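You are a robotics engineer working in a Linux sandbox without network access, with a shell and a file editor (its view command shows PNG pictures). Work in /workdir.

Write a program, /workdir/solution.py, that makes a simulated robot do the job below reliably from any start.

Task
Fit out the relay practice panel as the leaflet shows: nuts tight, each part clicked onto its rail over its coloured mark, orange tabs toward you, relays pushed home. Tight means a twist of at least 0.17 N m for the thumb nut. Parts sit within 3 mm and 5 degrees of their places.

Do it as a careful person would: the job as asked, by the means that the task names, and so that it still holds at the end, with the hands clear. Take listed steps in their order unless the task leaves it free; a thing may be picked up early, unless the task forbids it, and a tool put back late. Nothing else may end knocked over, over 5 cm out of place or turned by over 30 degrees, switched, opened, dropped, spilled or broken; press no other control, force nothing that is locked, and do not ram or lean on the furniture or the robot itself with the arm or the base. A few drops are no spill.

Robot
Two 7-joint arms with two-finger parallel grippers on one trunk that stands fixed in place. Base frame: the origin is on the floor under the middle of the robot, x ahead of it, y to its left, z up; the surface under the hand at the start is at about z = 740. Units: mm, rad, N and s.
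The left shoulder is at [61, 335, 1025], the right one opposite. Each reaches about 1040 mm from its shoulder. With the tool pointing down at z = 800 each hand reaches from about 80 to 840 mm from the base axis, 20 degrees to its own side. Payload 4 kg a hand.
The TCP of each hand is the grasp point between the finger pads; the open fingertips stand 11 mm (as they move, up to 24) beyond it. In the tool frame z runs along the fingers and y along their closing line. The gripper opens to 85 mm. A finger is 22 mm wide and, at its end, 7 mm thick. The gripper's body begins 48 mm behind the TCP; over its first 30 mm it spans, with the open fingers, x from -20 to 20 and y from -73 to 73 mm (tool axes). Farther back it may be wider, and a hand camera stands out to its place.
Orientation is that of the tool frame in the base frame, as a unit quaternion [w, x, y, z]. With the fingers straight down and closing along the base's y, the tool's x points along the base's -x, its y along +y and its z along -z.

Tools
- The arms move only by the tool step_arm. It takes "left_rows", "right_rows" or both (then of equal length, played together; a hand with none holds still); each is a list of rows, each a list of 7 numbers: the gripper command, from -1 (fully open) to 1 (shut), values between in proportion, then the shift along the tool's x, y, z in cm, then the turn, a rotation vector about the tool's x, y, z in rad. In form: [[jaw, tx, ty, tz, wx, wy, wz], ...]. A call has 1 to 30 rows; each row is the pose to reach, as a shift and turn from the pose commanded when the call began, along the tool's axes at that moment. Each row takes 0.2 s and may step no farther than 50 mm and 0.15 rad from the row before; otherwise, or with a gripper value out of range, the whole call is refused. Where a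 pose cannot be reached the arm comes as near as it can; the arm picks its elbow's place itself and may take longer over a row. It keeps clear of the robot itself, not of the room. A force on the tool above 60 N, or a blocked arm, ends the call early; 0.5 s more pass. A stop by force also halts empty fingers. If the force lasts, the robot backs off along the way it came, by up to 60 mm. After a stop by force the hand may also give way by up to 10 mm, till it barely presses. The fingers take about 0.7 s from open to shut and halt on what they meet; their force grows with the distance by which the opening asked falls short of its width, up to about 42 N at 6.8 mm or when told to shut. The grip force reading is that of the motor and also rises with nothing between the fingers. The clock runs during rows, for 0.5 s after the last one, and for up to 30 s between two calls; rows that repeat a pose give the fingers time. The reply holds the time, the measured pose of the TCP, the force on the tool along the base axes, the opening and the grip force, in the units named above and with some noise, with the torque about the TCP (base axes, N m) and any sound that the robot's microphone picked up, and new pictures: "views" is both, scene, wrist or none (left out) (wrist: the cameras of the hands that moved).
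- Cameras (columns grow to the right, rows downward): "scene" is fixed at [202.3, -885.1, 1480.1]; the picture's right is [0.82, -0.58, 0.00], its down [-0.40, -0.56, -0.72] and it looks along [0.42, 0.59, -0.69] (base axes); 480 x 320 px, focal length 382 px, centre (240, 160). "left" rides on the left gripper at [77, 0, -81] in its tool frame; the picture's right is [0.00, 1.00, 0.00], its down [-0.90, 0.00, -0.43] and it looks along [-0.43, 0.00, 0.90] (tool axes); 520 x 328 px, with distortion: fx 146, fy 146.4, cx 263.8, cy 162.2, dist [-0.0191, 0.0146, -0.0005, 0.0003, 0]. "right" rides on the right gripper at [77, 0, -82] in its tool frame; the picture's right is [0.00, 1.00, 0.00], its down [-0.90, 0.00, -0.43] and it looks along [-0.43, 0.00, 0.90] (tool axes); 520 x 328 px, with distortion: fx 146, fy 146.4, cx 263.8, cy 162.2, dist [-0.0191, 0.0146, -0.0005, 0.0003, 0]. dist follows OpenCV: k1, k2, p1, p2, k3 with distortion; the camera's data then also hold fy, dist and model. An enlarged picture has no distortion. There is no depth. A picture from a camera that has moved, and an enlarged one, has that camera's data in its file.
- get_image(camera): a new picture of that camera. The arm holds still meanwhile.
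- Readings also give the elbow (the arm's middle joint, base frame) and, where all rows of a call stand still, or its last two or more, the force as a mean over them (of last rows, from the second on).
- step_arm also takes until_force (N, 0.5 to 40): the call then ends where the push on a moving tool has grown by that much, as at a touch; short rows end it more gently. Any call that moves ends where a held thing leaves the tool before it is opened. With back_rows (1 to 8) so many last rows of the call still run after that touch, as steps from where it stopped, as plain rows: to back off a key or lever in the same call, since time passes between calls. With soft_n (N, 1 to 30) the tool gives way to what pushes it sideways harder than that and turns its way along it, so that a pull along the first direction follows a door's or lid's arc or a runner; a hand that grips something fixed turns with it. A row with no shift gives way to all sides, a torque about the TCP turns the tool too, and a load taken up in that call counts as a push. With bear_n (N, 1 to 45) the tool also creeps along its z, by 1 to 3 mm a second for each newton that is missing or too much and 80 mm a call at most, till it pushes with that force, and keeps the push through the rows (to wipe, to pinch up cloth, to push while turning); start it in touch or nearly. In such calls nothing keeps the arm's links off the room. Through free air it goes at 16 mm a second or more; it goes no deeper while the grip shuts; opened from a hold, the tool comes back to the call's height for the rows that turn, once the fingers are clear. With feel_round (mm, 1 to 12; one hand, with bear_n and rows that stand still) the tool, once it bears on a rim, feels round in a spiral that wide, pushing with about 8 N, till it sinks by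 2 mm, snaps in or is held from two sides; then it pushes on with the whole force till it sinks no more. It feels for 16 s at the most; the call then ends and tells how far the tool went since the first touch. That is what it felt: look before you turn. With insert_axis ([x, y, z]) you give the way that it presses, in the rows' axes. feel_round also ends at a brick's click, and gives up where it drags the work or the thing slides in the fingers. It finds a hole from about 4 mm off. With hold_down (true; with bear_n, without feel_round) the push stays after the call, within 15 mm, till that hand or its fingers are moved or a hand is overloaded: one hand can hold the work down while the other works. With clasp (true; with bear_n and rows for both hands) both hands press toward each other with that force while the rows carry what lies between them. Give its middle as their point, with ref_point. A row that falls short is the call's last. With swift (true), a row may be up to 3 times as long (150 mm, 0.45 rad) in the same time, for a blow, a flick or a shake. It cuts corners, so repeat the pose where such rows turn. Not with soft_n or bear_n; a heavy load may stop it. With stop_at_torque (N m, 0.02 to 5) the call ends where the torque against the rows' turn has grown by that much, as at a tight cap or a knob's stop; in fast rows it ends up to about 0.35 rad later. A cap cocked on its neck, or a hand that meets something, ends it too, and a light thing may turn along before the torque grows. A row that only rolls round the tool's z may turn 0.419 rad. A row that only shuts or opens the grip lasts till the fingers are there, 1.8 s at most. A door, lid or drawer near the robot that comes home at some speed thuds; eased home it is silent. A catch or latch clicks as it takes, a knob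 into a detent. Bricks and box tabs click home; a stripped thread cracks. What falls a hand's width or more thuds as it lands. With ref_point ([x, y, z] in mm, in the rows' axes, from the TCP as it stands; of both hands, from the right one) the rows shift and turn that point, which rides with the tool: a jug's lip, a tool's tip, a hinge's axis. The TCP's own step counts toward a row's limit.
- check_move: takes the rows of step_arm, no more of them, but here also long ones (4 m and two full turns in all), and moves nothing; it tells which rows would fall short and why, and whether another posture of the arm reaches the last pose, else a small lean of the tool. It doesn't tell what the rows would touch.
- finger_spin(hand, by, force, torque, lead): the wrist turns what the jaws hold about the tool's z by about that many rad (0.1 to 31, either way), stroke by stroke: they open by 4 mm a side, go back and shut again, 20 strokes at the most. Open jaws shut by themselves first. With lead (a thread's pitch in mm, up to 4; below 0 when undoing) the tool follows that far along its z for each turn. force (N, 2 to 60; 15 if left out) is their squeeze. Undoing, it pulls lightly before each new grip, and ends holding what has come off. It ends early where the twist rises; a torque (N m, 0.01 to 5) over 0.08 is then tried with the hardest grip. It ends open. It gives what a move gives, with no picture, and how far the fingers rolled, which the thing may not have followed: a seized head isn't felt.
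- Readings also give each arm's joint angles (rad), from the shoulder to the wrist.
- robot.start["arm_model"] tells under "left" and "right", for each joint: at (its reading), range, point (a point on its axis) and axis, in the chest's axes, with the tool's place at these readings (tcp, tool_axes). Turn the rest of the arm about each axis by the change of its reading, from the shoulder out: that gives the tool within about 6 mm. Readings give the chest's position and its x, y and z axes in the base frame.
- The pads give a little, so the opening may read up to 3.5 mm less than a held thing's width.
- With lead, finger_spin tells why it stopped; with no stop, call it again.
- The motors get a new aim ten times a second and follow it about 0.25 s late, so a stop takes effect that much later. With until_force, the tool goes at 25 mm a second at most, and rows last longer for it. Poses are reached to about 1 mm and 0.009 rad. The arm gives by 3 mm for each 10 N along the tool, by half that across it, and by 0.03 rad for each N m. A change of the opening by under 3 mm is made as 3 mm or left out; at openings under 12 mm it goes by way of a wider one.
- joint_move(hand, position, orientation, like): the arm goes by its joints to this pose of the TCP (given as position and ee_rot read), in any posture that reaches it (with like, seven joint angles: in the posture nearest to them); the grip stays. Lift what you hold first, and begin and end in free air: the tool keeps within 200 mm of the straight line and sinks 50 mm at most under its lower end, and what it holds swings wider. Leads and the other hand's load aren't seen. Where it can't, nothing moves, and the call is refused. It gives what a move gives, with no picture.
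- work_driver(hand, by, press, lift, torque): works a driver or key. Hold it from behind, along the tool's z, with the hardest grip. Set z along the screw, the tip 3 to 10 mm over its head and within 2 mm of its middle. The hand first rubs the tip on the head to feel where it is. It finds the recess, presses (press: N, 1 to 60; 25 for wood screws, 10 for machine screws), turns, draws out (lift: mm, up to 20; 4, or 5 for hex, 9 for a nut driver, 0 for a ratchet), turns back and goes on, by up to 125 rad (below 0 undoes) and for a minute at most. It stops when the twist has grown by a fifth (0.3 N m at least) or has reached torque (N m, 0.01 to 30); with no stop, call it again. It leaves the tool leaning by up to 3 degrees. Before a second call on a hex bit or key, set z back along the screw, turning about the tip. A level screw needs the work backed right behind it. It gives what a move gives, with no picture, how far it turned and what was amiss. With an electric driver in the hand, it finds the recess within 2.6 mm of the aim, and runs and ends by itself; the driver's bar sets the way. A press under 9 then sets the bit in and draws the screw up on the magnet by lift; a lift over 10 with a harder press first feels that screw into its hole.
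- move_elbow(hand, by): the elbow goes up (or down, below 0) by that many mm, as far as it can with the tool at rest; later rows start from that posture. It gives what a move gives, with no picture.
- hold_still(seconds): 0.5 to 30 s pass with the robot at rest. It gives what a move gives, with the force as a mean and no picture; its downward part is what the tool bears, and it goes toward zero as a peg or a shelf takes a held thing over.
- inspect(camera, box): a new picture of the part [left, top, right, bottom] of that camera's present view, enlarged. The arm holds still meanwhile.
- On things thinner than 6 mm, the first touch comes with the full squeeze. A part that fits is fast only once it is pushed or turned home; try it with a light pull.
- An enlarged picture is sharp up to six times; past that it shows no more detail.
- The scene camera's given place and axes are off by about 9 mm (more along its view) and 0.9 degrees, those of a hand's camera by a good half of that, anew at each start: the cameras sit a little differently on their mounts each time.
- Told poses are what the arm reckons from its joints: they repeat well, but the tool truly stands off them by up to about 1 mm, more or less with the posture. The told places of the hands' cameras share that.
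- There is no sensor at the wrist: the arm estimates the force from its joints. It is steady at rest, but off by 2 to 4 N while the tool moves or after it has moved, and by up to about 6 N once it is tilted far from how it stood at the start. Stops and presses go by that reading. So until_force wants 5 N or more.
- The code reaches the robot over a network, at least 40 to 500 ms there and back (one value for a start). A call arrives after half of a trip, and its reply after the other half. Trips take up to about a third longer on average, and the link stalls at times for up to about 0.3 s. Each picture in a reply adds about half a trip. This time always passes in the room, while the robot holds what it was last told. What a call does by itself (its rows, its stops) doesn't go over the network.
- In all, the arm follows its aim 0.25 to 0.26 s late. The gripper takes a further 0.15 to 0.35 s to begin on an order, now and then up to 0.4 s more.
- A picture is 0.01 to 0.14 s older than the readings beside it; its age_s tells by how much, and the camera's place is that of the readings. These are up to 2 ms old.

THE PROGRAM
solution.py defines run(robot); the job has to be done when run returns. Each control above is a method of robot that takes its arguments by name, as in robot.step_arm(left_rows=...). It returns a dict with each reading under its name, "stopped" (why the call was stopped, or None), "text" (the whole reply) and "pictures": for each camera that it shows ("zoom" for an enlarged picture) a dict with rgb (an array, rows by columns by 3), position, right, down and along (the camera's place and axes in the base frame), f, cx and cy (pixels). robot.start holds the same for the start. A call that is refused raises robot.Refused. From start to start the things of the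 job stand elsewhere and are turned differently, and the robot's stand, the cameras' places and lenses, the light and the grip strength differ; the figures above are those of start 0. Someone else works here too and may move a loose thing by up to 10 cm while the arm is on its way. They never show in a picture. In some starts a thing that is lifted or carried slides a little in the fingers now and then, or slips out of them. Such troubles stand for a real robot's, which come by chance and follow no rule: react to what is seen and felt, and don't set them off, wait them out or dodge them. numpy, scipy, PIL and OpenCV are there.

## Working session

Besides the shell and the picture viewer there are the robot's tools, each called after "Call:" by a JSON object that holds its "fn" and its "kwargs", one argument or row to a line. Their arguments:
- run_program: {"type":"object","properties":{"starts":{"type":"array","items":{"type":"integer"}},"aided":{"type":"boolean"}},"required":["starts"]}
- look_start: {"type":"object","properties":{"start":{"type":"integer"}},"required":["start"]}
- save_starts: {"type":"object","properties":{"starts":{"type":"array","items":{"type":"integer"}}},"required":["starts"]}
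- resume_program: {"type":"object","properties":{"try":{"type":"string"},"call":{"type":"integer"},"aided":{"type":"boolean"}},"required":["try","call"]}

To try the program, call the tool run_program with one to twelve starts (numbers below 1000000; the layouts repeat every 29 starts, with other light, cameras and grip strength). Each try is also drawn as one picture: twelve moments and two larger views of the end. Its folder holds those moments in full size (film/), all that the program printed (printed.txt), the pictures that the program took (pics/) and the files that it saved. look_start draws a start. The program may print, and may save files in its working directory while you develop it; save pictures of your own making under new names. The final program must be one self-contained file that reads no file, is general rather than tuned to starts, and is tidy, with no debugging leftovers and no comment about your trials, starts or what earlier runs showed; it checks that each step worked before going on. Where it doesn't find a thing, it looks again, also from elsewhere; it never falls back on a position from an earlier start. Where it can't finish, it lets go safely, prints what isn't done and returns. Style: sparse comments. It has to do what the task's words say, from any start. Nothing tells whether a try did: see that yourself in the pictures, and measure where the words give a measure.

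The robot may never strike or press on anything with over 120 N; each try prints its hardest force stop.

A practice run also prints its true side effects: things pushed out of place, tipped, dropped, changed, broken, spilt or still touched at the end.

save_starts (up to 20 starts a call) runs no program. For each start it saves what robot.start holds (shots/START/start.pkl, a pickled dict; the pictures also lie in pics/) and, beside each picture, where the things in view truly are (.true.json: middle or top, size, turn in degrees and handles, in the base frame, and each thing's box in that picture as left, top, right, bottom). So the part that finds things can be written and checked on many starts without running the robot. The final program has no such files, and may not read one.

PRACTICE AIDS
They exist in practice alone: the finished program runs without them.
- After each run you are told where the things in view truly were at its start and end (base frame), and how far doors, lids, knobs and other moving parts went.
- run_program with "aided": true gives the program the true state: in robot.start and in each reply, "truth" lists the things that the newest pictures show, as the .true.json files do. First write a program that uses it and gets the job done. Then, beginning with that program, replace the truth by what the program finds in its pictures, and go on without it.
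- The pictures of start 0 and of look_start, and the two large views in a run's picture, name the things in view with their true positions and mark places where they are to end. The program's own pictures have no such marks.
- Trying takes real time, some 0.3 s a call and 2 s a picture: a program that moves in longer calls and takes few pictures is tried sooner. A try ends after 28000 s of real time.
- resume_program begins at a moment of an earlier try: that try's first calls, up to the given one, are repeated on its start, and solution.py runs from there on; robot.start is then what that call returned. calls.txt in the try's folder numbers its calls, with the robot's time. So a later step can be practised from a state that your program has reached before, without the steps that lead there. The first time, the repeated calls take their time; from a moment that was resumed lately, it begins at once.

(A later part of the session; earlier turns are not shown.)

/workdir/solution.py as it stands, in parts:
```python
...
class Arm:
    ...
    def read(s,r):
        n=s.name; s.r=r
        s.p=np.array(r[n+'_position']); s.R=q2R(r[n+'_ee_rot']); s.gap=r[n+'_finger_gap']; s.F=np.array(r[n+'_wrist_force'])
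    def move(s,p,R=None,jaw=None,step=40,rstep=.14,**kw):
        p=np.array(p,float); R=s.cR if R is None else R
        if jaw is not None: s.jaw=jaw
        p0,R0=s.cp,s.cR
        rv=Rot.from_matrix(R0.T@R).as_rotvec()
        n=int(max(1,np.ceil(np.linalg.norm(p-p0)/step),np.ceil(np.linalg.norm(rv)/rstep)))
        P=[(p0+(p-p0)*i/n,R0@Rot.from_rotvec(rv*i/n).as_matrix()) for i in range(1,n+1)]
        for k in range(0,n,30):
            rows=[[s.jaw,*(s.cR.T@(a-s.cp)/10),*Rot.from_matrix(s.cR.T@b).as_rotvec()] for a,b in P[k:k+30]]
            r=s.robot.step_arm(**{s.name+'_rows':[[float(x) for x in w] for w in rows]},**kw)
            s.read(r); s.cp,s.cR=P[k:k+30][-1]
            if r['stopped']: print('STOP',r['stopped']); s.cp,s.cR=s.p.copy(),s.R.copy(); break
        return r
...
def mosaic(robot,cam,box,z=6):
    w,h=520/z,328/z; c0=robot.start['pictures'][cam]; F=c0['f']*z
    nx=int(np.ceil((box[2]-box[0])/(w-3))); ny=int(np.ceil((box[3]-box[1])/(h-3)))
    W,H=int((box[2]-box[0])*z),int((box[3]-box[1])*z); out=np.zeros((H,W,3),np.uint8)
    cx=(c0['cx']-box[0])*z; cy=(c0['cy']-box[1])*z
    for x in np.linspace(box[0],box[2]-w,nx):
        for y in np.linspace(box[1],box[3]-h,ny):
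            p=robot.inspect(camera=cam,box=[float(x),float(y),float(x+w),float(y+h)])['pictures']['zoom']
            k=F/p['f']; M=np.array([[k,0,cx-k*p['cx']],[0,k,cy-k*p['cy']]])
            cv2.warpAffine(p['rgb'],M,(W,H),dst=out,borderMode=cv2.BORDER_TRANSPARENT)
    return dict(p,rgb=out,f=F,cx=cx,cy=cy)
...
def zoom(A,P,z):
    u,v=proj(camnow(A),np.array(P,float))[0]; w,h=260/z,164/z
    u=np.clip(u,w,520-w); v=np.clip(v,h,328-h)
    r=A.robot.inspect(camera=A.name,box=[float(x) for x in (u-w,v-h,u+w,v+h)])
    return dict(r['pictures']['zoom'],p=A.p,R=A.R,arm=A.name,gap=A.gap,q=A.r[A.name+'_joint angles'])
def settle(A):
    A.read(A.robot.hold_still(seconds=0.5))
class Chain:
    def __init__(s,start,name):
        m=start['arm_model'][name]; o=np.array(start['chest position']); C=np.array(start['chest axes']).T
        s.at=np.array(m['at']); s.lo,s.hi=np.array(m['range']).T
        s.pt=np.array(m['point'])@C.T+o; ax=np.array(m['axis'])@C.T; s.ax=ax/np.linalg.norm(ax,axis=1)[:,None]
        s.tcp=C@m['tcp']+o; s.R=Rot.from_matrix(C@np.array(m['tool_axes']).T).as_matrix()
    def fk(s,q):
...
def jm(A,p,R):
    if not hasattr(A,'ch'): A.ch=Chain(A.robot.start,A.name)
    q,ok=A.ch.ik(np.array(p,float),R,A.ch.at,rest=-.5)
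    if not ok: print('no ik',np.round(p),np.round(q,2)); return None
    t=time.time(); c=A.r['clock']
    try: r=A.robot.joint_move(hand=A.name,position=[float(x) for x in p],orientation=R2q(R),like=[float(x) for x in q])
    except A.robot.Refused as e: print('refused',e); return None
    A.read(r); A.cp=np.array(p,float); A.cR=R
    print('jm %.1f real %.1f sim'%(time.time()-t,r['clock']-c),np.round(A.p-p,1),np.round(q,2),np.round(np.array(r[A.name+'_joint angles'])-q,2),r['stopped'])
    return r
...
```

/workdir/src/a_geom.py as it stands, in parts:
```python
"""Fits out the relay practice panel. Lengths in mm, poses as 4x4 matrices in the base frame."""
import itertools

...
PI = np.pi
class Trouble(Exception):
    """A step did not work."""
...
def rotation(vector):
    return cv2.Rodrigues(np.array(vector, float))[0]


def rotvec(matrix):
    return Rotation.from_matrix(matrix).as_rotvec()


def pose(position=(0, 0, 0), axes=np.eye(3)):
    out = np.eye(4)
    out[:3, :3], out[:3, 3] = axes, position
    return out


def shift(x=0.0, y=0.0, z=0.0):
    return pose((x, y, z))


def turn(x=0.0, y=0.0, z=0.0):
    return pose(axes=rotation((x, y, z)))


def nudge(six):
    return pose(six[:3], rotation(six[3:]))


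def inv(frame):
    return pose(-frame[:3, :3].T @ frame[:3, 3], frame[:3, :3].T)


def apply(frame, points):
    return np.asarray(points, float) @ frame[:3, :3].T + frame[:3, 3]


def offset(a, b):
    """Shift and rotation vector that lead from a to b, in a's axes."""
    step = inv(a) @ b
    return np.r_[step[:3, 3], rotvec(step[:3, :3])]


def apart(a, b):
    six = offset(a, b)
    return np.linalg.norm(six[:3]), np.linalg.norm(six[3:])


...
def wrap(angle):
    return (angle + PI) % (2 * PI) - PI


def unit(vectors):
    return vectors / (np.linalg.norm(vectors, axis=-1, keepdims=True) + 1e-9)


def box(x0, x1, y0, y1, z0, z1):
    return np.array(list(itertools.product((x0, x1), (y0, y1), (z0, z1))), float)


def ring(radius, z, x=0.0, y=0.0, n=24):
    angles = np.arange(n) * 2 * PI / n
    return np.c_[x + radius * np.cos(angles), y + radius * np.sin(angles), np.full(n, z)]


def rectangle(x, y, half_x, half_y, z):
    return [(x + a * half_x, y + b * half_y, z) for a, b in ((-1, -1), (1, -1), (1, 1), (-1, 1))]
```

View /workdir/v/a.png

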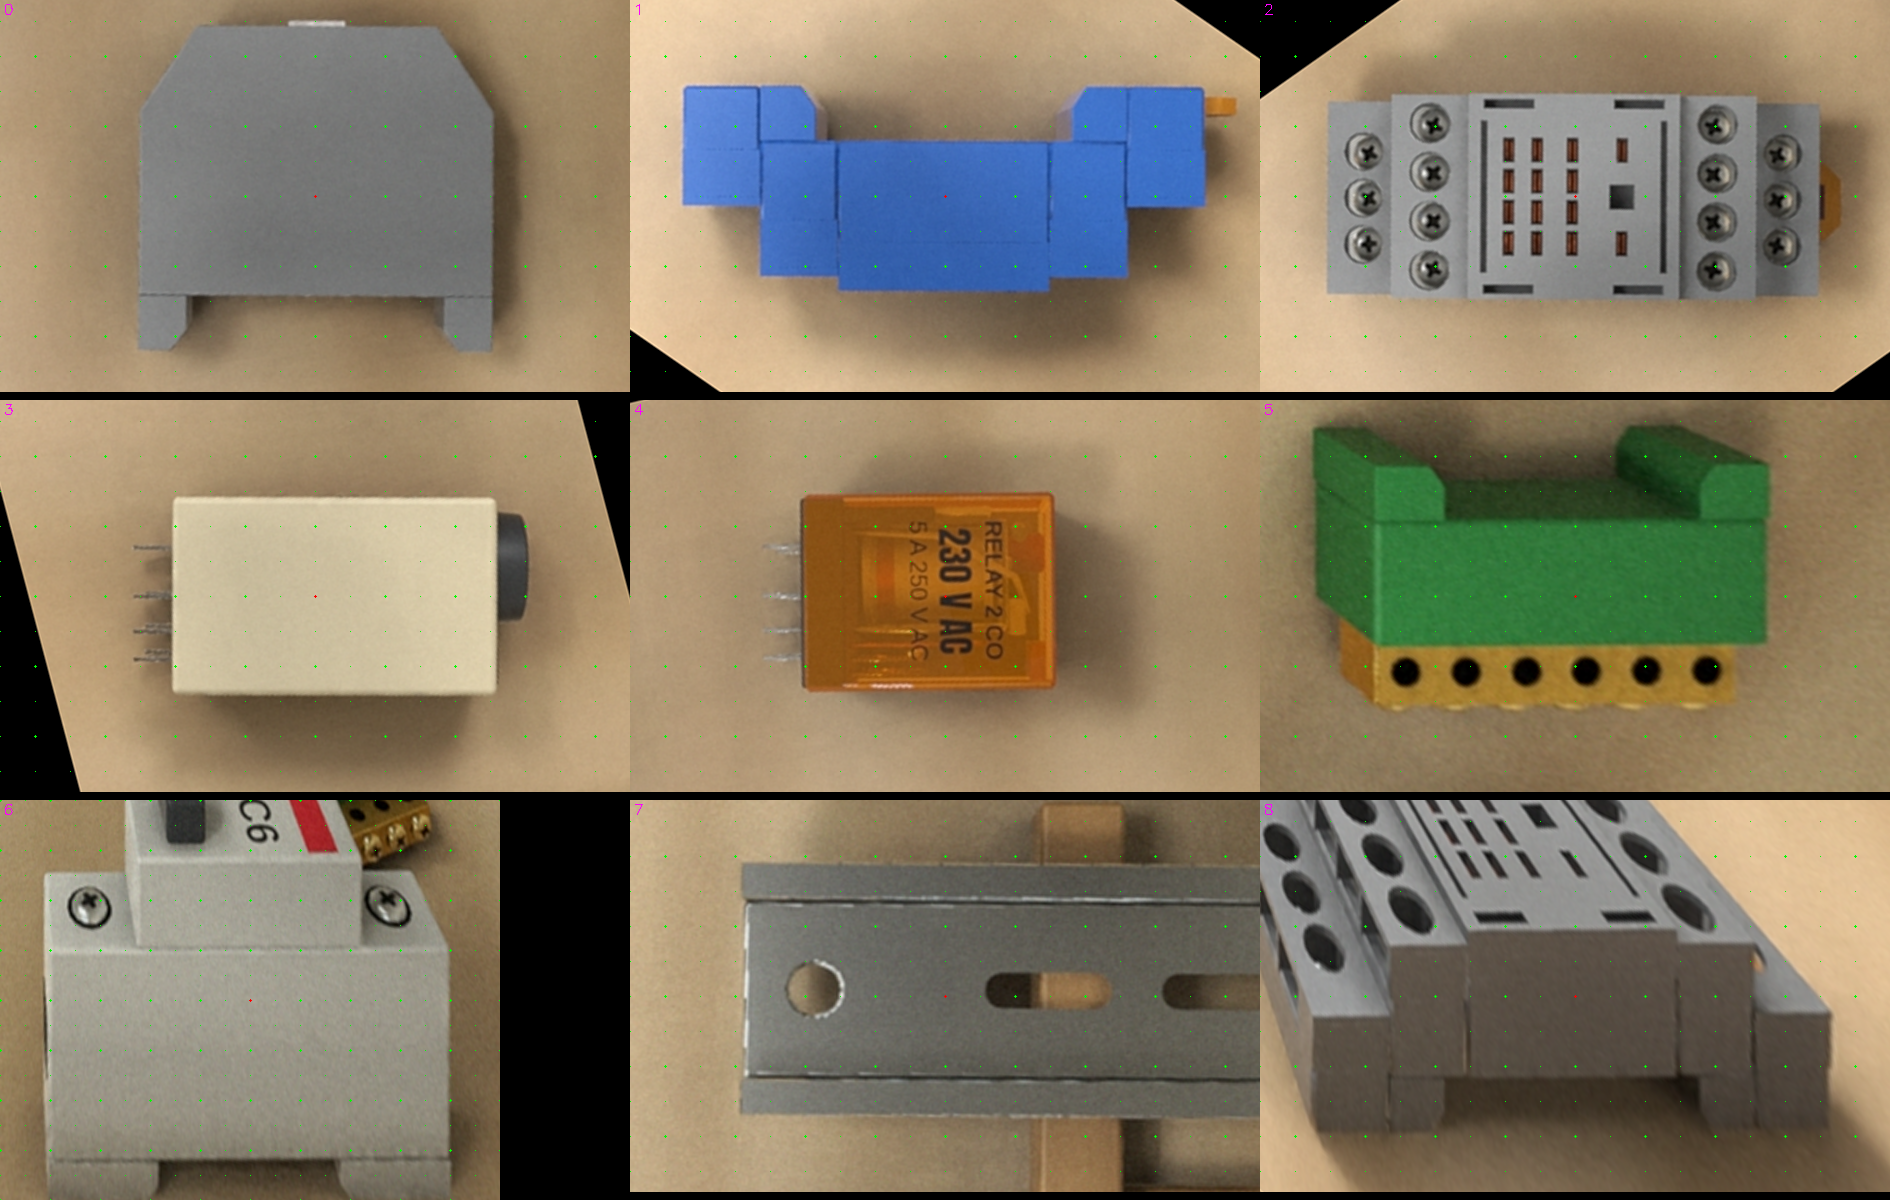

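```bash
cd /workdir
cat > src/b_shapes.py <<'E'


# ---------------------------------------------------------------- shapes

def hull_planes(corners):
    return np.unique(ConvexHull(corners).equations.round(5), axis=0)


def hull_edges(corners):
    hull = ConvexHull(corners)
    for face, neighbours in enumerate(hull.neighbors):
        for k, other in enumerate(neighbours):
            if other > face and hull.equations[face, :3] @ hull.equations[other, :3] < 0.94:
                yield corners[np.delete(hull.simplices[face], k)]


def loop(points):
    points = np.array(points, float)
    return list(zip(points, np.roll(points, -1, axis=0)))


def along_lines(lines, pitch):
    """Points spread along line segments, with their tangents."""
    points, tangents = [np.zeros((0, 3))], [np.zeros((0, 3))]
    for a, b in np.array(lines, float):
        n = max(1, round(np.linalg.norm(b - a) / pitch))
        points.append(a + np.outer((np.arange(n) + 0.5) / n, b - a))
        tangents.append(np.tile(unit(b - a), (n, 1)))
    return np.vstack(points), np.vstack(tangents)


class Shape:
    """A union of convex solids, with points on its edges and on further visible lines."""

    def __init__(self, solids, lines=(), pitch=2.0):
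        planes = [hull_planes(solid) for solid in solids]
        self.planes = np.vstack(planes)
        self.firsts = np.cumsum([0] + [len(p) for p in planes[:-1]])
        self.solids = solids
        self.corners = np.vstack(solids)
        self.middle = (self.corners.min(0) + self.corners.max(0)) / 2
        self.radius = np.linalg.norm(self.corners - self.middle, axis=1).max()
        points, tangents = along_lines([e for solid in solids for e in hull_edges(solid)], pitch)
        u = unit(np.cross(tangents, (0.31, 0.53, 0.79)))
        v = np.cross(tangents, u)
        filled = np.mean([self.distance(points + a * u + b * v) < 0 for a, b, _ in ring(0.3, 0, n=36)], axis=0)
        crease = (abs(filled - 0.5) > 0.04) & (filled < 0.95)
        drawn, drawn_tangents = along_lines(lines, pitch)
        self.points = np.vstack([points[crease], drawn])
        self.tangents = np.vstack([tangents[crease], drawn_tangents])
        self.skin = np.vstack([self.corners, points[::2]])

    def distance(self, points):
        """A lower bound of the distance to the surface; negative inside."""
        heights = points @ self.planes[:, :3].T + self.planes[:, 3]
        return np.maximum.reduceat(heights, self.firsts, axis=1).min(axis=1)

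    def hides(self, eye, points, grow=-0.15):
        near = points @ self.planes[:, :3].T + self.planes[:, 3] - grow
        far = self.planes[:, :3] @ eye + self.planes[:, 3] - grow
        cross = near / (near - far + 1e-9)
        enter = np.where(near > 0, np.where(far > 0, 2, cross), 0)
        leave = np.where((near <= 0) & (far > 0), cross, 1)
        return (np.maximum.reduceat(enter, self.firsts, axis=1)
                < np.minimum.reduceat(leave, self.firsts, axis=1)).any(axis=1)


def clearance(shape, frame, others):
    """The least distance between a shape and a list of (shape, pose), counted up to 30 mm."""
    least = 30.0
    for other, other_frame in others:
        relative = inv(frame) @ other_frame
        if shape.distance(apply(relative, other.middle[None]))[0] < other.radius + least:
            least = min(least, shape.distance(apply(relative, other.skin)).min(),
                        other.distance(apply(inv(relative), shape.skin)).min())
    return least


def prism(half_x, profile):
    return np.array([(x, y, z) for x in (-half_x, half_x) for y, z in profile], float)


def slab(half_x, half_y, z0, z1):
    return box(-half_x, half_x, -half_y, half_y, z0, z1)


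def cylinder(radius, z0, z1, x=0.0, y=0.0):
    return np.vstack([ring(radius, z0, x, y), ring(radius, z1, x, y)])


def both_ends(solid):
    return [solid, solid * (1, -1, 1)]


def feet(half_x, half_y):
    return both_ends(prism(half_x, [(18.2, FOOT), (18.2, 3), (20.5, 0), (half_y, 0), (half_y, FOOT)]))


def base_shape(half_x):
    return Shape(feet(half_x, 37) + [slab(half_x, 37, FOOT, 16.8), slab(half_x, 26.1, 16.8, 26.8),
                                     slab(half_x, 15, 26.8, SOCKET), box(-5, 5, -43, -37, 1.2, 3.6)])


def finger_reach(gap):
    """How far the fingertips stand beyond the TCP."""
    return np.sqrt(57.5 ** 2 - (gap / 2 - 5.7) ** 2) - 33


@functools.lru_cache(None)
def hand_shape(gap):
    y, z = gap / 2, finger_reach(gap)
    pad = box(-11, 11, y, y + 7.5, z - 38, z)
    finger = prism(11, [(y + 7, z - 16), (y + 12, z - 22), (y + 15, z - 38), (y + 7, z - 38)])
    links = prism(19.5, [(y + 1, z - 38), (y + 15, z - 36), (y + 31.5, z - 47), (62 + y * 0.28, -60),
                         (68, -95), (7, -95), (5, -72)])
    camera = np.vstack([box(55, 100, -22, 22, -115, -70), box(30, 31, -12, 12, -135, -110)])
    return Shape(both_ends(pad) + both_ends(finger) + both_ends(links)
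                 + [slab(38, 43, -145, -64), camera, box(-62, 80, -46, 46, -180, -140),
                    box(-62, -38, -20, 20, -140, -90), slab(46, 46, -350, -180)], pitch=5)


FOOT = 7.7
SOCKET = 28.8
PLATE_TOP = 20.0
STRIP = 5.0
STUD_TOP = 20.0
STUD_X, RAIL_Y = 108.0, 47.5
PIN_ROWS = (-7.0, 0.0, 5.0, 9.0)
PIN_LENGTH = 6.0

# x, y, half width and half length of the coloured marks
MARKS = {
    "circuit breaker": [(-70.9, RAIL_Y, 9, 40)],
    "earth bar": [(66.7, RAIL_Y, 8, 33)],
    "red block": [(-19.8, RAIL_Y, 6, 33)],
    "grey block": [(-6.6, RAIL_Y, 6, 33), (6.6, RAIL_Y, 6, 33)],
    "blue block": [(19.8, RAIL_Y, 6, 33)],
    "narrow black base": [(-68.9, -RAIL_Y, 11.5, 37)],
    "blue base": [(-25.5, -RAIL_Y, 11.5, 37)],
    "wide black base": [(21.2, -RAIL_Y, 15, 37)],
    "grey base": [(68.8, -RAIL_Y, 15, 37)],
}
STUDS = list(itertools.product((-STUD_X, STUD_X), (RAIL_Y, -RAIL_Y)))
DOTS = np.array([(i, j, 0) for i in range(-21, 22) for j in range(-16, 17)]) * 250 / 45

PLATE = Shape([slab(125, 100, -PLATE_TOP, 0)] + both_ends(box(-118, 118, RAIL_Y - 12, RAIL_Y + 12, 0, STRIP)),
              [line for marks in MARKS.values() for mark in marks for line in loop(rectangle(*mark, 0))], pitch=4)
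STUD = Shape([slab(3, 3, 0, STUD_TOP)])
RAIL = Shape([slab(118, 13.5, 0, 1)] + both_ends(box(-118, 118, 12.5, 13.5, 1, 6.5))
             + both_ends(box(-118, 118, 12.5, 17.5, 6.5, 7.5)),
             loop(ring(4, 1, -STUD_X)) + loop(ring(4, 1, STUD_X))
             + [line for x in range(-75, 76, 25) for line in loop(
                 [(x + a + 6.5 * np.sign(a), b, 1) for a, b, _ in apply(turn(z=PI / 10 + 0.01), ring(2.5, 0, n=10))])],
             pitch=5)
NUT = Shape([cylinder(6, 0, 8), cylinder(11.8, 8, 17.6)], loop(ring(3.1, 18, n=16)))
BREAKER = Shape(feet(9, 40) + [slab(9, 40, FOOT, 50), slab(9, 22.5, 50, 67), box(-5.5, 5.5, -15, -6, 67, 76.5)],
                loop(rectangle(0, 15.5, 8, 3.5, 67)) + loop(ring(4.3, 50, y=31, n=12)) + loop(ring(4.3, 50, y=-31, n=12)))
EARTH_BAR = Shape(feet(8, 28) + [slab(8, 28, FOOT, 25.7), slab(4.5, 26, 25.7, 36)])
BLOCK = Shape(feet(6, 25) + [prism(6, [(s * y, z) for s in (-1, 1) for y, z in ((25, FOOT), (25, 34), (17, 45.8))])])
NARROW_BASE, WIDE_BASE = base_shape(11.5), base_shape(15)
RELAY = Shape([slab(10.75, 14, 0, 36)], pitch=1.5)
CLEAR_RELAY = Shape(RELAY.solids, loop(rectangle(0, 0, 10.75, 14, 6)), pitch=1.5)
TIMER = Shape([slab(10.75, 14, 0, 46), cylinder(8, 46, 50, y=-4)], pitch=1.5)
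E
cat > src/c_vision.py <<'E'


# ---------------------------------------------------------------- pictures

def sample(image, pixels):
    pixels = np.asarray(pixels, np.float32)
    grid = pixels if pixels.ndim == 3 else pixels[None]
    values = cv2.remap(image, grid, None, cv2.INTER_LINEAR)
    return values if pixels.ndim == 3 else values[0]


def told_pose(picture):
    axes = np.c_[picture["right"], picture["down"], picture["along"]]
    return pose(picture["position"], Rotation.from_matrix(axes).as_matrix())


class View:
    """An enlarged picture, its camera, and the things known to stand in the way."""

    def __init__(self, picture, camera, tool, blockers):
        self.rgb = picture["rgb"]
        self.f = picture["f"]
        self.centre = np.array([picture["cx"], picture["cy"]]) - 0.5
        self.size = np.array(self.rgb.shape[1::-1])
        self.camera, self.tool, self.blockers = camera, tool, list(blockers)

    @functools.cached_property
    def gradients(self):
        smooth = cv2.GaussianBlur(self.rgb.astype(np.float32), (0, 0), 0.7)
        return [cv2.Sobel(smooth, cv2.CV_32F, 1 - k, k, scale=1 / 8) for k in (0, 1)]

    @functools.cached_property
    def edge_field(self):
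        """Edge strength, saturated, as a vector at twice the edge normal's angle."""
        gx, gy = self.gradients
        field = np.dstack([(gx * gx - gy * gy).sum(2), 2 * (gx * gy).sum(2)])
        return field / (np.linalg.norm(field, axis=2, keepdims=True) + 60)

    def project(self, points):
        local = apply(inv(self.camera), points)
        return self.f * local[..., :2] / np.maximum(local[..., 2:], 1) + self.centre

    def ground(self, pixels, z):
        flat = (np.asarray(pixels, float) - self.centre) / self.f
        rays = flat @ self.camera[:3, :2].T + self.camera[:3, 2]
        return self.camera[:3, 3] + rays * (z - self.camera[2, 3]) / np.minimum(rays[..., 2:], -1e-3)

    def scale(self, point):
        """Pixels for each mm at that point."""
        return self.f / max(apply(inv(self.camera), point)[2], 20)

    def shows(self, points):
        pixels = self.project(points)
        seen = ((pixels > 2) & (pixels < self.size - 3)).all(axis=1)
        for shape, frame in self.blockers:
            back = inv(frame)
            seen[seen] = ~shape.hides(apply(back, self.camera[:3, 3]), apply(back, points[seen]), grow=0.5)
        return seen

    def edges(self, shape, frame, step=1, blocked=True):
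        """The visible edge points of a shape: place, pixel and normal in the picture."""
        points, tangents = shape.points[::step], shape.tangents[::step]
        seen = ~shape.hides(apply(inv(frame), self.camera[:3, 3]), points)
        if blocked:
            seen[seen] = self.shows(apply(frame, points[seen]))
        places = apply(frame, points[seen])
        pixels = self.project(places)
        run = unit(self.project(apply(frame, points[seen] + tangents[seen])) - pixels)
        return places, pixels, run[:, ::-1] * (1, -1)

    def nearest_edges(self, pixels, normals, reach):
        """Distance along each normal to the likeliest edge, and its weight."""
        steps = np.arange(-np.ceil(reach) - 1, np.ceil(reach) + 2)
        probes = pixels[:, None] + steps[:, None] * normals[:, None]
        gx, gy = (sample(g, probes) for g in self.gradients)
        nx, ny = normals[:, 0, None, None], normals[:, 1, None, None]
        across = np.linalg.norm(gx * nx + gy * ny, axis=2)
        sharp = np.maximum(across - 1.5 * np.linalg.norm(gx * ny - gy * nx, axis=2), 0)[:, 1:-1]
        left, mid, right = across[:, :-2], across[:, 1:-1], across[:, 2:]
        weight = ((mid >= left) & (mid > right)) * sharp ** 2 / (sharp ** 2 + 25)
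        where = steps[1:-1] + 0.5 * (left - right) / np.minimum(left + right - 2 * mid, -1e-6)
        best = np.argmax(weight * sharp ** 0.2 * np.exp(-(steps[1:-1] / reach) ** 2), axis=1)
        rows = np.arange(len(pixels))
        return np.clip(where[rows, best], steps[0], steps[-1]), weight[rows, best]

    def outline(self, shape, frame):
        mask = np.zeros(self.rgb.shape[:2], np.uint8)
        for solid in shape.solids:
            corners = apply(frame, solid)
            if apply(inv(self.camera), corners)[:, 2].min() > 5:
                cv2.fillConvexPoly(mask, cv2.convexHull(self.project(corners).round().astype(np.int32)), 1)
        return mask


def edge_score(shape, frame, views, within=0.45):
    """The share of a shape's visible edges that the pictures confirm."""
    votes = []
    for view in views:
        _, pixels, normals = view.edges(shape, frame)
        if len(pixels):
            slack = max(1.0, within * view.scale(frame[:3, 3]))
            miss, weight = view.nearest_edges(pixels, normals, slack)
            votes.extend(weight * np.exp(-(miss / slack) ** 4))
    return np.sum(votes) / max(len(votes), 25)


ON_TABLE = (20, 20, 0.01, 1e-4, 1e-4, 0.5)
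FREE = (20, 20, 20, 0.2, 0.2, 0.2)


def fit(shape, guess, views, spread=ON_TABLE, axes=np.eye(3), reach=3.0):
    """Moves a shape onto the edges in the pictures. spread: how freely it shifts and turns in axes."""
    pivot = pose(apply(guess, shape.middle), axes)
    frame, total = guess, np.zeros(6)
    prior = np.diag(1 / np.square(spread))
    for span in np.geomspace(reach, 0.4, 7):
        rows, misses, weights, limits = [], [], [], []
        for view in views:
            places, pixels, normals = view.edges(shape, frame)
            if len(places) < 5:
                continue
            limit = max(1.5, span * view.scale(pivot[:3, 3]))
            miss, weight = view.nearest_edges(pixels, normals, limit)
            push = np.stack([((view.project(places + 0.1 * a) - pixels) * normals).sum(1) * 10 for a in axes.T], 1)
            rows.append(np.c_[push, np.cross(apply(inv(pivot), places), push)])
            misses.append(miss)
            weights.append(weight)
            limits.append(np.full(len(miss), limit))
        if not rows:
            return guess, 0.0
        rows, misses, weights, limits = map(np.concatenate, (rows, misses, weights, limits))
        step = np.zeros(6)
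        for soft in (1.0, 0.5, 0.35, 0.35):
            weighted = rows.T * weights / (1 + ((misses - rows @ step) / (soft * limits)) ** 2) ** 2
            step = np.linalg.solve(weighted @ rows + prior, weighted @ misses - prior @ total)
        total += step
        frame = pivot @ nudge(total) @ inv(pivot) @ guess
    return frame, edge_score(shape, frame, views)


def match(shape, frames, view, radius, keep=3):
    """Slides each trial pose level by up to radius; returns those that lie best on the edges."""
    middle = apply(frames[0], shape.middle)
    cell = max(1.0, shape.radius / 45)
    shrink = min(1.0, 1 / (cell * view.scale(middle)))
    slide = int(radius * view.scale(middle) * shrink) + 1
    half = int(1.5 * shape.radius * view.scale(middle) * shrink) + 3
    origin = view.project(middle)
    smooth = cv2.GaussianBlur(view.edge_field, (0, 0), 0.9 / shrink)
    warp = np.c_[np.eye(2) * shrink, half + slide - origin * shrink]
    field = cv2.warpAffine(smooth, warp, (2 * (half + slide) + 1,) * 2)
    found = []
    for frame in frames:
        _, pixels, normals = view.edges(shape, frame, step=1 + len(shape.points) // 250, blocked=False)
        u, v = np.clip(((pixels - origin) * shrink + half).round().astype(int), 0, 2 * half).T
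        template = np.zeros((2 * half + 1, 2 * half + 1, 2), np.float32)
        template[v, u] = np.c_[normals[:, 0] ** 2 - normals[:, 1] ** 2, 2 * normals[:, 0] * normals[:, 1]]
        _, score, _, place = cv2.minMaxLoc(cv2.matchTemplate(field, template, cv2.TM_CCORR))
        moved = view.ground(origin + (np.array(place) - slide) / shrink, middle[2]) - middle
        found.append((score / (np.count_nonzero(template.any(axis=2)) + 1), pose(moved) @ frame))
    best = []
    for _, frame in sorted(found, key=lambda item: -item[0]):
        if len(best) < keep and all(apart(frame, other)[1] > 0.3 or apart(frame, other)[0] > 12 for other in best):
            best.append(frame)
    return best


def all_headings(shape, rest, place, level, full=2 * PI):
    """A shape that rests as given on a level, with its middle over place, turned every way."""
    middle = apply(rest, shape.middle)
    lying = shift(-middle[0], -middle[1], -apply(rest, shape.corners)[:, 2].min()) @ rest
    return [shift(place[0], place[1], level) @ turn(z=a) @ lying for a in np.arange(0, full, PI / 40)]


def fit_dots(guess, views, spread):
    """Refines the plate's pose on its perforation; also returns how many holes agree."""
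    seen = []
    for view in views:
        scale = view.scale(view.ground(view.size / 2, guess[2, 3]))
        size = 2 * int(1.5 * scale) + 3
        dark = cv2.morphologyEx(view.rgb.astype(np.float32).mean(2), cv2.MORPH_BLACKHAT, np.ones((size, size)))
        dark = cv2.GaussianBlur(dark, (0, 0), max(1.0, 0.55 * scale))
        v, u = np.array(np.nonzero(((dark == cv2.dilate(dark, np.ones((5, 5)))) & (dark > 12))[1:-1, 1:-1])) + 1
        peaks = np.c_[u, v].astype(float)
        for axis, (a, b) in enumerate(((dark[v, u - 1], dark[v, u + 1]), (dark[v - 1, u], dark[v + 1, u]))):
            peaks[:, axis] += 0.5 * (a - b) / np.minimum(a + b - 2 * dark[v, u], -1e-6)
        dots = DOTS[~PLATE.hides(apply(inv(guess), view.camera[:3, 3]), DOTS + (0, 0, 0.1))]
        dots = dots[view.shows(apply(guess, dots))]
        if len(peaks) and len(dots):
            seen.append((view, scale, dots, cKDTree(peaks)))
    six, count = np.zeros(6), 0
    for limit in (1.6, 0.7, 0.3):
        pairs = []
        for view, scale, dots, tree in seen:
            gap, index = tree.query(view.project(apply(guess @ nudge(six), dots)))
            pairs.append((view, dots[gap < limit * scale], tree.data[index[gap < limit * scale]]))
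        count = sum(len(dots) for _, dots, _ in pairs)
        if count < 12:
            return guess, 0

        def misses(x):
            off = [(view.project(apply(guess @ nudge(x), dots)) - peaks).ravel() for view, dots, peaks in pairs]
            off = np.concatenate(off)
            return np.r_[off / (1 + (off / 0.5) ** 2) ** 0.25, 0.3 * x / spread]

        six = least_squares(misses, six, x_scale=[1, 1, 1, 0.01, 0.01, 0.01]).x
    return guess @ nudge(six), count
E
cat > src/d_arm.py <<'E'


# ---------------------------------------------------------------- arms

DOWN = turn(y=PI)
OPEN = 85.0


def floats(values):
    return [float(v) for v in values]


class Chain:
    """Kinematics of one arm."""

    def __init__(self, start, name):
        model = start["arm_model"][name]
        chest = pose(start["chest position"], np.array(start["chest axes"]).T)
        self.zero = np.array(model["at"])
        self.low, self.high = np.array(model["range"]).T
        self.points = apply(chest, model["point"])
        self.axes = unit(np.array(model["axis"]) @ chest[:3, :3].T)
        self.tool = chest @ pose(model["tcp"], np.array(model["tool_axes"]).T)
        self.shoulder = self.points[1]
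        self.wrist = apply(inv(self.tool), self.points[5])
        self.length = np.linalg.norm(np.diff(self.points[1::2], axis=0), axis=1).sum()

    def forward(self, joints):
        frame, points, axes = np.eye(4), np.zeros((7, 3)), np.zeros((7, 3))
        for i, (point, axis) in enumerate(zip(self.points, self.axes)):
            points[i], axes[i] = frame[:3, :3] @ point + frame[:3, 3], frame[:3, :3] @ axis
            frame[:3, :3] = frame[:3, :3] @ rotation(axis * (joints[i] - self.zero[i]))
            frame[:3, 3] = points[i] - frame[:3, :3] @ point
        return frame @ self.tool, points, axes

    def spans(self, target):
        return 260 < np.linalg.norm(apply(target, self.wrist) - self.shoulder) < self.length - 12

    def descend(self, target, joints, elbow):
        joints = np.array(joints, float)
        for _ in range(40):
            tool, points, axes = self.forward(joints)
            miss = np.r_[(target - tool)[:3, 3] / 400, rotvec(target[:3, :3] @ tool[:3, :3].T), elbow - joints[2]]
            if abs(miss).max() < 1e-3:
                return wrap(joints)
            slope = np.vstack([np.cross(axes, tool[:3, 3] - points).T / 400, axes.T, np.eye(7)[2]])
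            step = np.linalg.solve(slope.T @ slope + 1e-3 * np.eye(7), slope.T @ miss)
            joints += step * min(1, 0.6 / (abs(step[:6]).max() + 1e-9))
            joints[3] = max(joints[3], 0.15)
        return None

    def solve(self, target):
        """Joint angles for a tool pose with the elbow up and room at every joint, or None."""
        if not self.spans(target):
            return None
        for elbow in (-0.5, -0.9, -0.1, -1.3, 0.3):
            joints = self.descend(target, (0, 0.7, elbow, 1.4, 0.3, 1.1, 0), elbow)
            if joints is None:
                continue
            flipped = wrap(joints * (1, 1, 1, 1, 1, -1, 1) + (0, 0, 0, 0, PI, 0, PI))
            joints = flipped if joints[5] < 0 else joints
            room = np.minimum(joints - self.low, self.high - joints)
            if (room > (0.15, 0.15, 0.15, 0.08, 0.2, 0.08, 0.15)).all() and joints[5] > 0.25 and joints[1] < 1.45:
                return joints
        return None


class Arm:
    """One arm with its gripper and camera."""

    def __init__(self, robot, name):
        self.robot, self.name = robot, name
        self.side = 1 if name == "left" else -1
        self.chain = Chain(robot.start, name)
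        self.read(robot.start)
        self.aim = self.tool
        self.asked = OPEN
        self.lens = robot.start["pictures"][name]
        self.mount = inv(self.tool) @ told_pose(self.lens)
        self.mount_error = np.eye(4)
        self.load = None
        self.in_hand = None

    def read(self, reply):
        w, x, y, z = reply[self.name + "_ee_rot"]
        self.tool = pose(reply[self.name + "_position"], Rotation.from_quat([x, y, z, w]).as_matrix())
        self.joints = np.array(reply[self.name + "_joint angles"])
        self.force = np.array(reply[self.name + "_wrist_force"])
        self.gap = reply[self.name + "_finger_gap"]

    def call(self, control, **arguments):
        try:
            reply = getattr(self.robot, control)(**arguments)
        except self.robot.Refused as refusal:
            raise Trouble(f"{control} was refused: {refusal}") from refusal
        if self.name + "_position" in reply:
            self.read(reply)
        return reply

    def rest(self, seconds=0.5):
        return self.call("hold_still", seconds=seconds)

    def play(self, poses, **options):
        jaw = 1 - 2 * self.asked / OPEN
        for first in range(0, len(poses), 30):
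            batch = poses[first:first + 30]
            rows = [floats([jaw, *offset(self.aim, p) / (10, 10, 10, 1, 1, 1)]) for p in batch]
            reply = self.call("step_arm", **{self.name + "_rows": rows}, **options)
            short = "out of reach" in reply["text"]
            self.aim = self.tool if reply["stopped"] or short or "bear_n" in options else batch[-1]
            if short and apart(self.tool, batch[-1])[0] > 3 and not reply["stopped"]:
                raise Trouble(f"the {self.name} arm fell short")
            if reply["stopped"]:
                break
        return reply

    def glide(self, target, speed=100.0, settle=0, **options):
        """Moves the tool in a straight line."""
        six = offset(self.aim, target)
        n = int(max(np.linalg.norm(six[:3]) / (0.2 * speed), np.linalg.norm(six[3:]) / 0.12)) + 1
        return self.play([self.aim @ nudge(six * (k + 1) / n) for k in range(n)] + [target] * settle, **options)

    def swing(self, target, joints):
        x, y, z, w = Rotation.from_matrix(target[:3, :3]).as_quat()
        reply = self.call("joint_move", hand=self.name, position=floats(target[:3, 3]),
                          orientation=floats((w, x, y, z)), like=floats(joints))
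        self.aim = self.tool if reply["stopped"] else target
        return reply

    def set_gap(self, gap):
        self.asked = float(np.clip(gap, 0, OPEN))
        return self.play([self.aim] * 2)

    def shape(self):
        return hand_shape(round(self.gap))

    def look(self, point, radius, blockers=()):
        """An enlarged picture that shows radius mm around a point."""
        local = apply(inv(self.tool @ self.mount @ self.mount_error), point)
        depth = max(local[2], 30)
        size = np.array(self.lens["rgb"].shape[1::-1])
        high = np.clip(self.lens["f"] * radius * np.linalg.norm(local) / depth ** 2, size[1] / 12, size[1] / 2.1)
        half = size / size[1] * high
        middle = np.clip(self.lens["f"] * local[:2] / depth + (self.lens["cx"], self.lens["cy"]), half, size - half)
        reply = self.call("inspect", camera=self.name, box=floats([*(middle - half), *(middle + half)]))
        picture = reply["pictures"]["zoom"]
        told = told_pose(picture)
        tool = told @ inv(self.mount)
        return View(picture, told @ self.mount_error, tool, [(self.shape(), tool), *blockers])

    def viewpoint(self, point, distance, yaw, lean=0.0, off_axis=0.0):
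        """The tool pose, leaning forward by lean, that sees a point off_axis above the picture's middle."""
        axes = turn(z=yaw) @ turn(y=-lean) @ DOWN
        sight = distance * np.array([0, -np.sin(off_axis), np.cos(off_axis)])
        return pose(point - apply(axes @ self.mount, sight)) @ axes
E
sed -i 's/^import itertools/import functools\nimport itertools/' src/a_geom.py
cat > src/t_collect.py <<'E'
import pickle,time
def dump(v): return dict(picture=dict(rgb=v.rgb,f=v.f,cx=v.centre[0]+.5,cy=v.centre[1]+.5),camera=v.camera,tool=v.tool)
def run(robot):
    t0=time.time()
    arms=[Arm(robot,'left'),Arm(robot,'right')]
    out={'wide':[],'survey':[],'cal':[]}
    def go(a,T):
        q=a.chain.solve(T)
        if q is None: print('no ik',a.name,T[:3,3]); return False
        a.swing(T,q); return True
    home=lambda a: shift(400,a.side*330,1060)@turn(z=a.side*.6)@DOWN
    for a in sorted(arms,key=lambda a:-a.side*a.tool[1,3]): go(a,home(a))
    for a in arms:
        for y,x in ((520,0),(520,1),(260,1),(260,0),(0,0),(0,1))[:6 if a.side<0 else 4]:
            P=np.array([(370,700)[x],a.side*y,740.])
            if go(a,a.viewpoint(P,(400,440)[x],a.side*(0 if y<100 else .0),(0.1,.3)[x],(.4,.3)[x])):
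                for dx in (-90,90): out['survey'].append((a.name,dump(a.look(P+[dx,0,0],125))))
                if y==260: out['wide'].append((a.name,dump(a.look(P,600))))
        go(a,home(a))
    pickle.dump(out,open('data.pkl','wb')); print(time.time()-t0)
E
cat > mk.sh <<'E'
#!/bin/bash
cd /workdir; cat src/[a-h]_*.py "$@" > solution.py; python3 -m py_compile solution.py
E
chmod +x mk.sh; ./mk.sh src/t_collect.py; python3 - <<'E'
import pickle,time
exec(open('solution.py').read())
np.set_printoptions(precision=2,suppress=True,linewidth=200)
class R: pass
for s in range(0,29,4):
    R.start=pickle.load(open(f'shots/{s}/start.pkl','rb'))
    for n in ('left','right'):
        a=Arm(R,n); print(s,a.tool[:3,3],a.chain.shoulder,a.mount[:3,3],rotvec(a.mount[:3,:3]),a.lens['f'],a.lens['rgb'].shape)
for n in ('left','right'):
    a=Arm(R,n)
    for y,x in ((520,0),(520,1),(260,1),(260,0),(0,0),(0,1)):
        P=np.array([(370,700)[x],a.side*y,740.]); T=a.viewpoint(P,(400,440)[x],0,(0.1,.3)[x],(.4,.3)[x]); t=time.time(); print(T[:3,3],a.chain.solve(T),round(time.time()-t,3))
E
```

```text
0 [ 535.7   90.7 1014.4] [  61.07  335.32 1024.7 ] [ 78.   -0.4 -80.8] [-0.35 -0.35  1.54] 146.0 (328, 520, 3)
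0 [ 474.5 -265.7 1029.8] [  57.03 -334.28 1024.7 ] [ 75.64  -0.2  -81.45] [-0.35 -0.35  1.54] 146.0 (328, 520, 3)
4 [ 538.5  281.9 1001.4] [  57.27  334.62 1024.8 ] [ 77.74  -0.54 -81.06] [-0.35 -0.35  1.54] 146.0 (328, 520, 3)
4 [ 447.9 -103.5 1030.8] [  61.03 -335.28 1024.8 ] [ 75.2  -0.1 -81.7] [-0.35 -0.35  1.54] 146.0 (328, 520, 3)
8 [ 449.9   93.5 1080.6] [  61.57  335.12 1024.8 ] [ 77.7   -0.04 -81.2 ] [-0.35 -0.35  1.54] 146.0 (328, 520, 3)
8 [ 469.  -416.7 1062.5] [  63.43 -334.27 1024.8 ] [ 75.54  -0.11 -81.55] [-0.35 -0.35  1.54] 146.0 (328, 520, 3)
12 [503.5 303.9 984. ] [  56.8  334.3 1024.8] [ 77.94  -0.6  -80.96] [-0.35 -0.35  1.54] 146.0 (328, 520, 3)
12 [ 527.3 -131.5  981.9] [  60.3 -335.4 1024.8] [ 75.4  -0.1 -81.6] [-0.35 -0.35  1.54] 146.0 (328, 520, 3)
16 [ 484.5  245.6 1014.5] [  59.17  335.32 1024.6 ] [ 77.8   -0.18 -80.8 ] [-0.35 -0.35  1.54] 146.0 (328, 520, 3)
16 [ 436.7 -144.2 1052.3] [  59.93 -335.38 1024.6 ] [ 75.5  -0.1 -81.7] [-0.35 -0.35  1.54] 146.0 (328, 520, 3)
20 [ 440.1  133.8 1061. ] [  60.07  335.32 1024.8 ] [ 78.   -0.4 -81.2] [-0.35 -0.35  1.54] 146.0 (328, 520, 3)
20 [ 494.5 -227.3 1001.1] [  57.63 -334.88 1024.8 ] [ 75.54   0.31 -81.65] [-0.35 -0.35  1.54] 146.0 (328, 520, 3)
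24 [ 375.4   24.9 1036.3] [  63.17  334.53 1024.8 ] [ 77.9  -0.3 -80.9] [-0.35 -0.35  1.54] 146.0 (328, 520, 3)
24 [ 460.1 -289.3 1045. ] [  56.33 -333.58 1024.8 ] [ 75.7  -0.2 -81.6] [-0.35 -0.35  1.54] 146.0 (328, 520, 3)
28 [ 440.4  132.9 1040. ] [  59.77  335.42 1024.8 ] [ 77.76  -0.74 -81.14] [-0.35 -0.35  1.54] 146.0 (328, 520, 3)
28 [ 473.8 -381.2 1061.6] [  63.63 -333.97 1024.8 ] [ 75.5   -0.05 -81.5 ] [-0.35 -0.35  1.54] 146.0 (328, 520, 3)
[ 397.08  520.65 1062.74] [-0.98  0.16 -0.5   1.66  0.03  1.26 -2.66] 0.003
[ 608.27  520.71 1082.32] [-0.46  0.45 -0.1   1.2  -0.07  1.21 -2.75] 0.01
[ 608.27  260.71 1082.32] [-0.17  0.41 -0.5   1.32  0.29  1.18  2.8 ] 0.003
[ 397.08  260.65 1062.74] [-0.27  0.04 -0.5   1.78  0.04  1.23  2.9 ] 0.002
[ 397.08    0.65 1062.74] [ 0.49  0.38 -0.5   1.38  0.27  1.37  2.14] 0.002
[ 608.27    0.71 1082.32] [ 0.42  0.68 -0.5   0.88  0.52  1.43  2.34] 0.003
[ 394.79 -519.87 1062.15] [-0.99  0.15 -0.5   1.66  0.03  1.25 -2.65] 0.003
[ 606.14 -519.83 1081.28] [-0.46  0.45 -0.1   1.22 -0.07  1.2  -2.75] 0.01
[ 606.14 -259.83 1081.28] [-0.17  0.41 -0.5   1.33  0.29  1.17  2.8 ] 0.003
[ 394.79 -259.87 1062.15] [-0.26  0.03 -0.5   1.78  0.04  1.23  2.89] 0.002
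[ 394.79    0.13 1062.15] [ 0.49  0.38 -0.5   1.39  0.27  1.36  2.14] 0.002
[ 606.14    0.17 1081.28] [ 0.42  0.68 -0.5   0.89  0.52  1.43  2.33] 0.003
```

```bash
cd /workdir; cat > src/t_collect.py <<'E'
import pickle,time
def dump(v): return dict(picture=dict(rgb=v.rgb,f=v.f,cx=v.centre[0]+.5,cy=v.centre[1]+.5),camera=v.camera,tool=v.tool)
def run(robot):
    t0=time.time()
    arms=[Arm(robot,'left'),Arm(robot,'right')]
    out={'wide':[],'survey':[],'cal':[],'truth':robot.start['truth']}
    C=np.array([t for t in robot.start['truth'] if 'plate' in t['name']][0]['centre'])
    def go(a,T):
        q=a.chain.solve(T)
        if q is None: print('no ik',a.name,T[:3,3]); return False
        a.swing(T,q); return True
    home=lambda a: shift(400,a.side*400,1060)@turn(z=a.side*1.5)@DOWN
    for a in sorted(arms,key=lambda a:-a.side*a.tool[1,3]): go(a,home(a))
    for a in arms:
        for y in (600,450,300,150,0)[:5 if a.side<0 else 4]:
            if go(a,a.viewpoint([530,a.side*y,740],390,a.side*PI/2,0.15,.3)):
                for x in (350,530,710): out['survey'].append((a.name,dump(a.look([x,a.side*y,740],120))))
                if y==150: out['wide'].append((a.name,dump(a.look([530,0,740],300))))
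        for k,(yaw,lean) in enumerate(((0.2,0),(0.2,.5),(1.3,.45),(2.3,0),(3.4,0))):
            T=a.viewpoint(C,250,a.side*yaw,lean,.44-lean*.6)
            for lean2 in (lean,lean-.15,lean-.3):
                T=a.viewpoint(C,250,a.side*yaw,lean2*(1 if k!=2 else -1),.3)
                if a.chain.solve(T) is not None: break
            if go(a,T): a.rest(); v=a.look(C,105); out['cal'].append((a.name,dict(dump(v),read=a.tool)))
        go(a,home(a))
    pickle.dump(out,open('data.pkl','wb')); print(time.time()-t0)
E
./mk.sh src/t_collect.py
```

```text
(no output)
```

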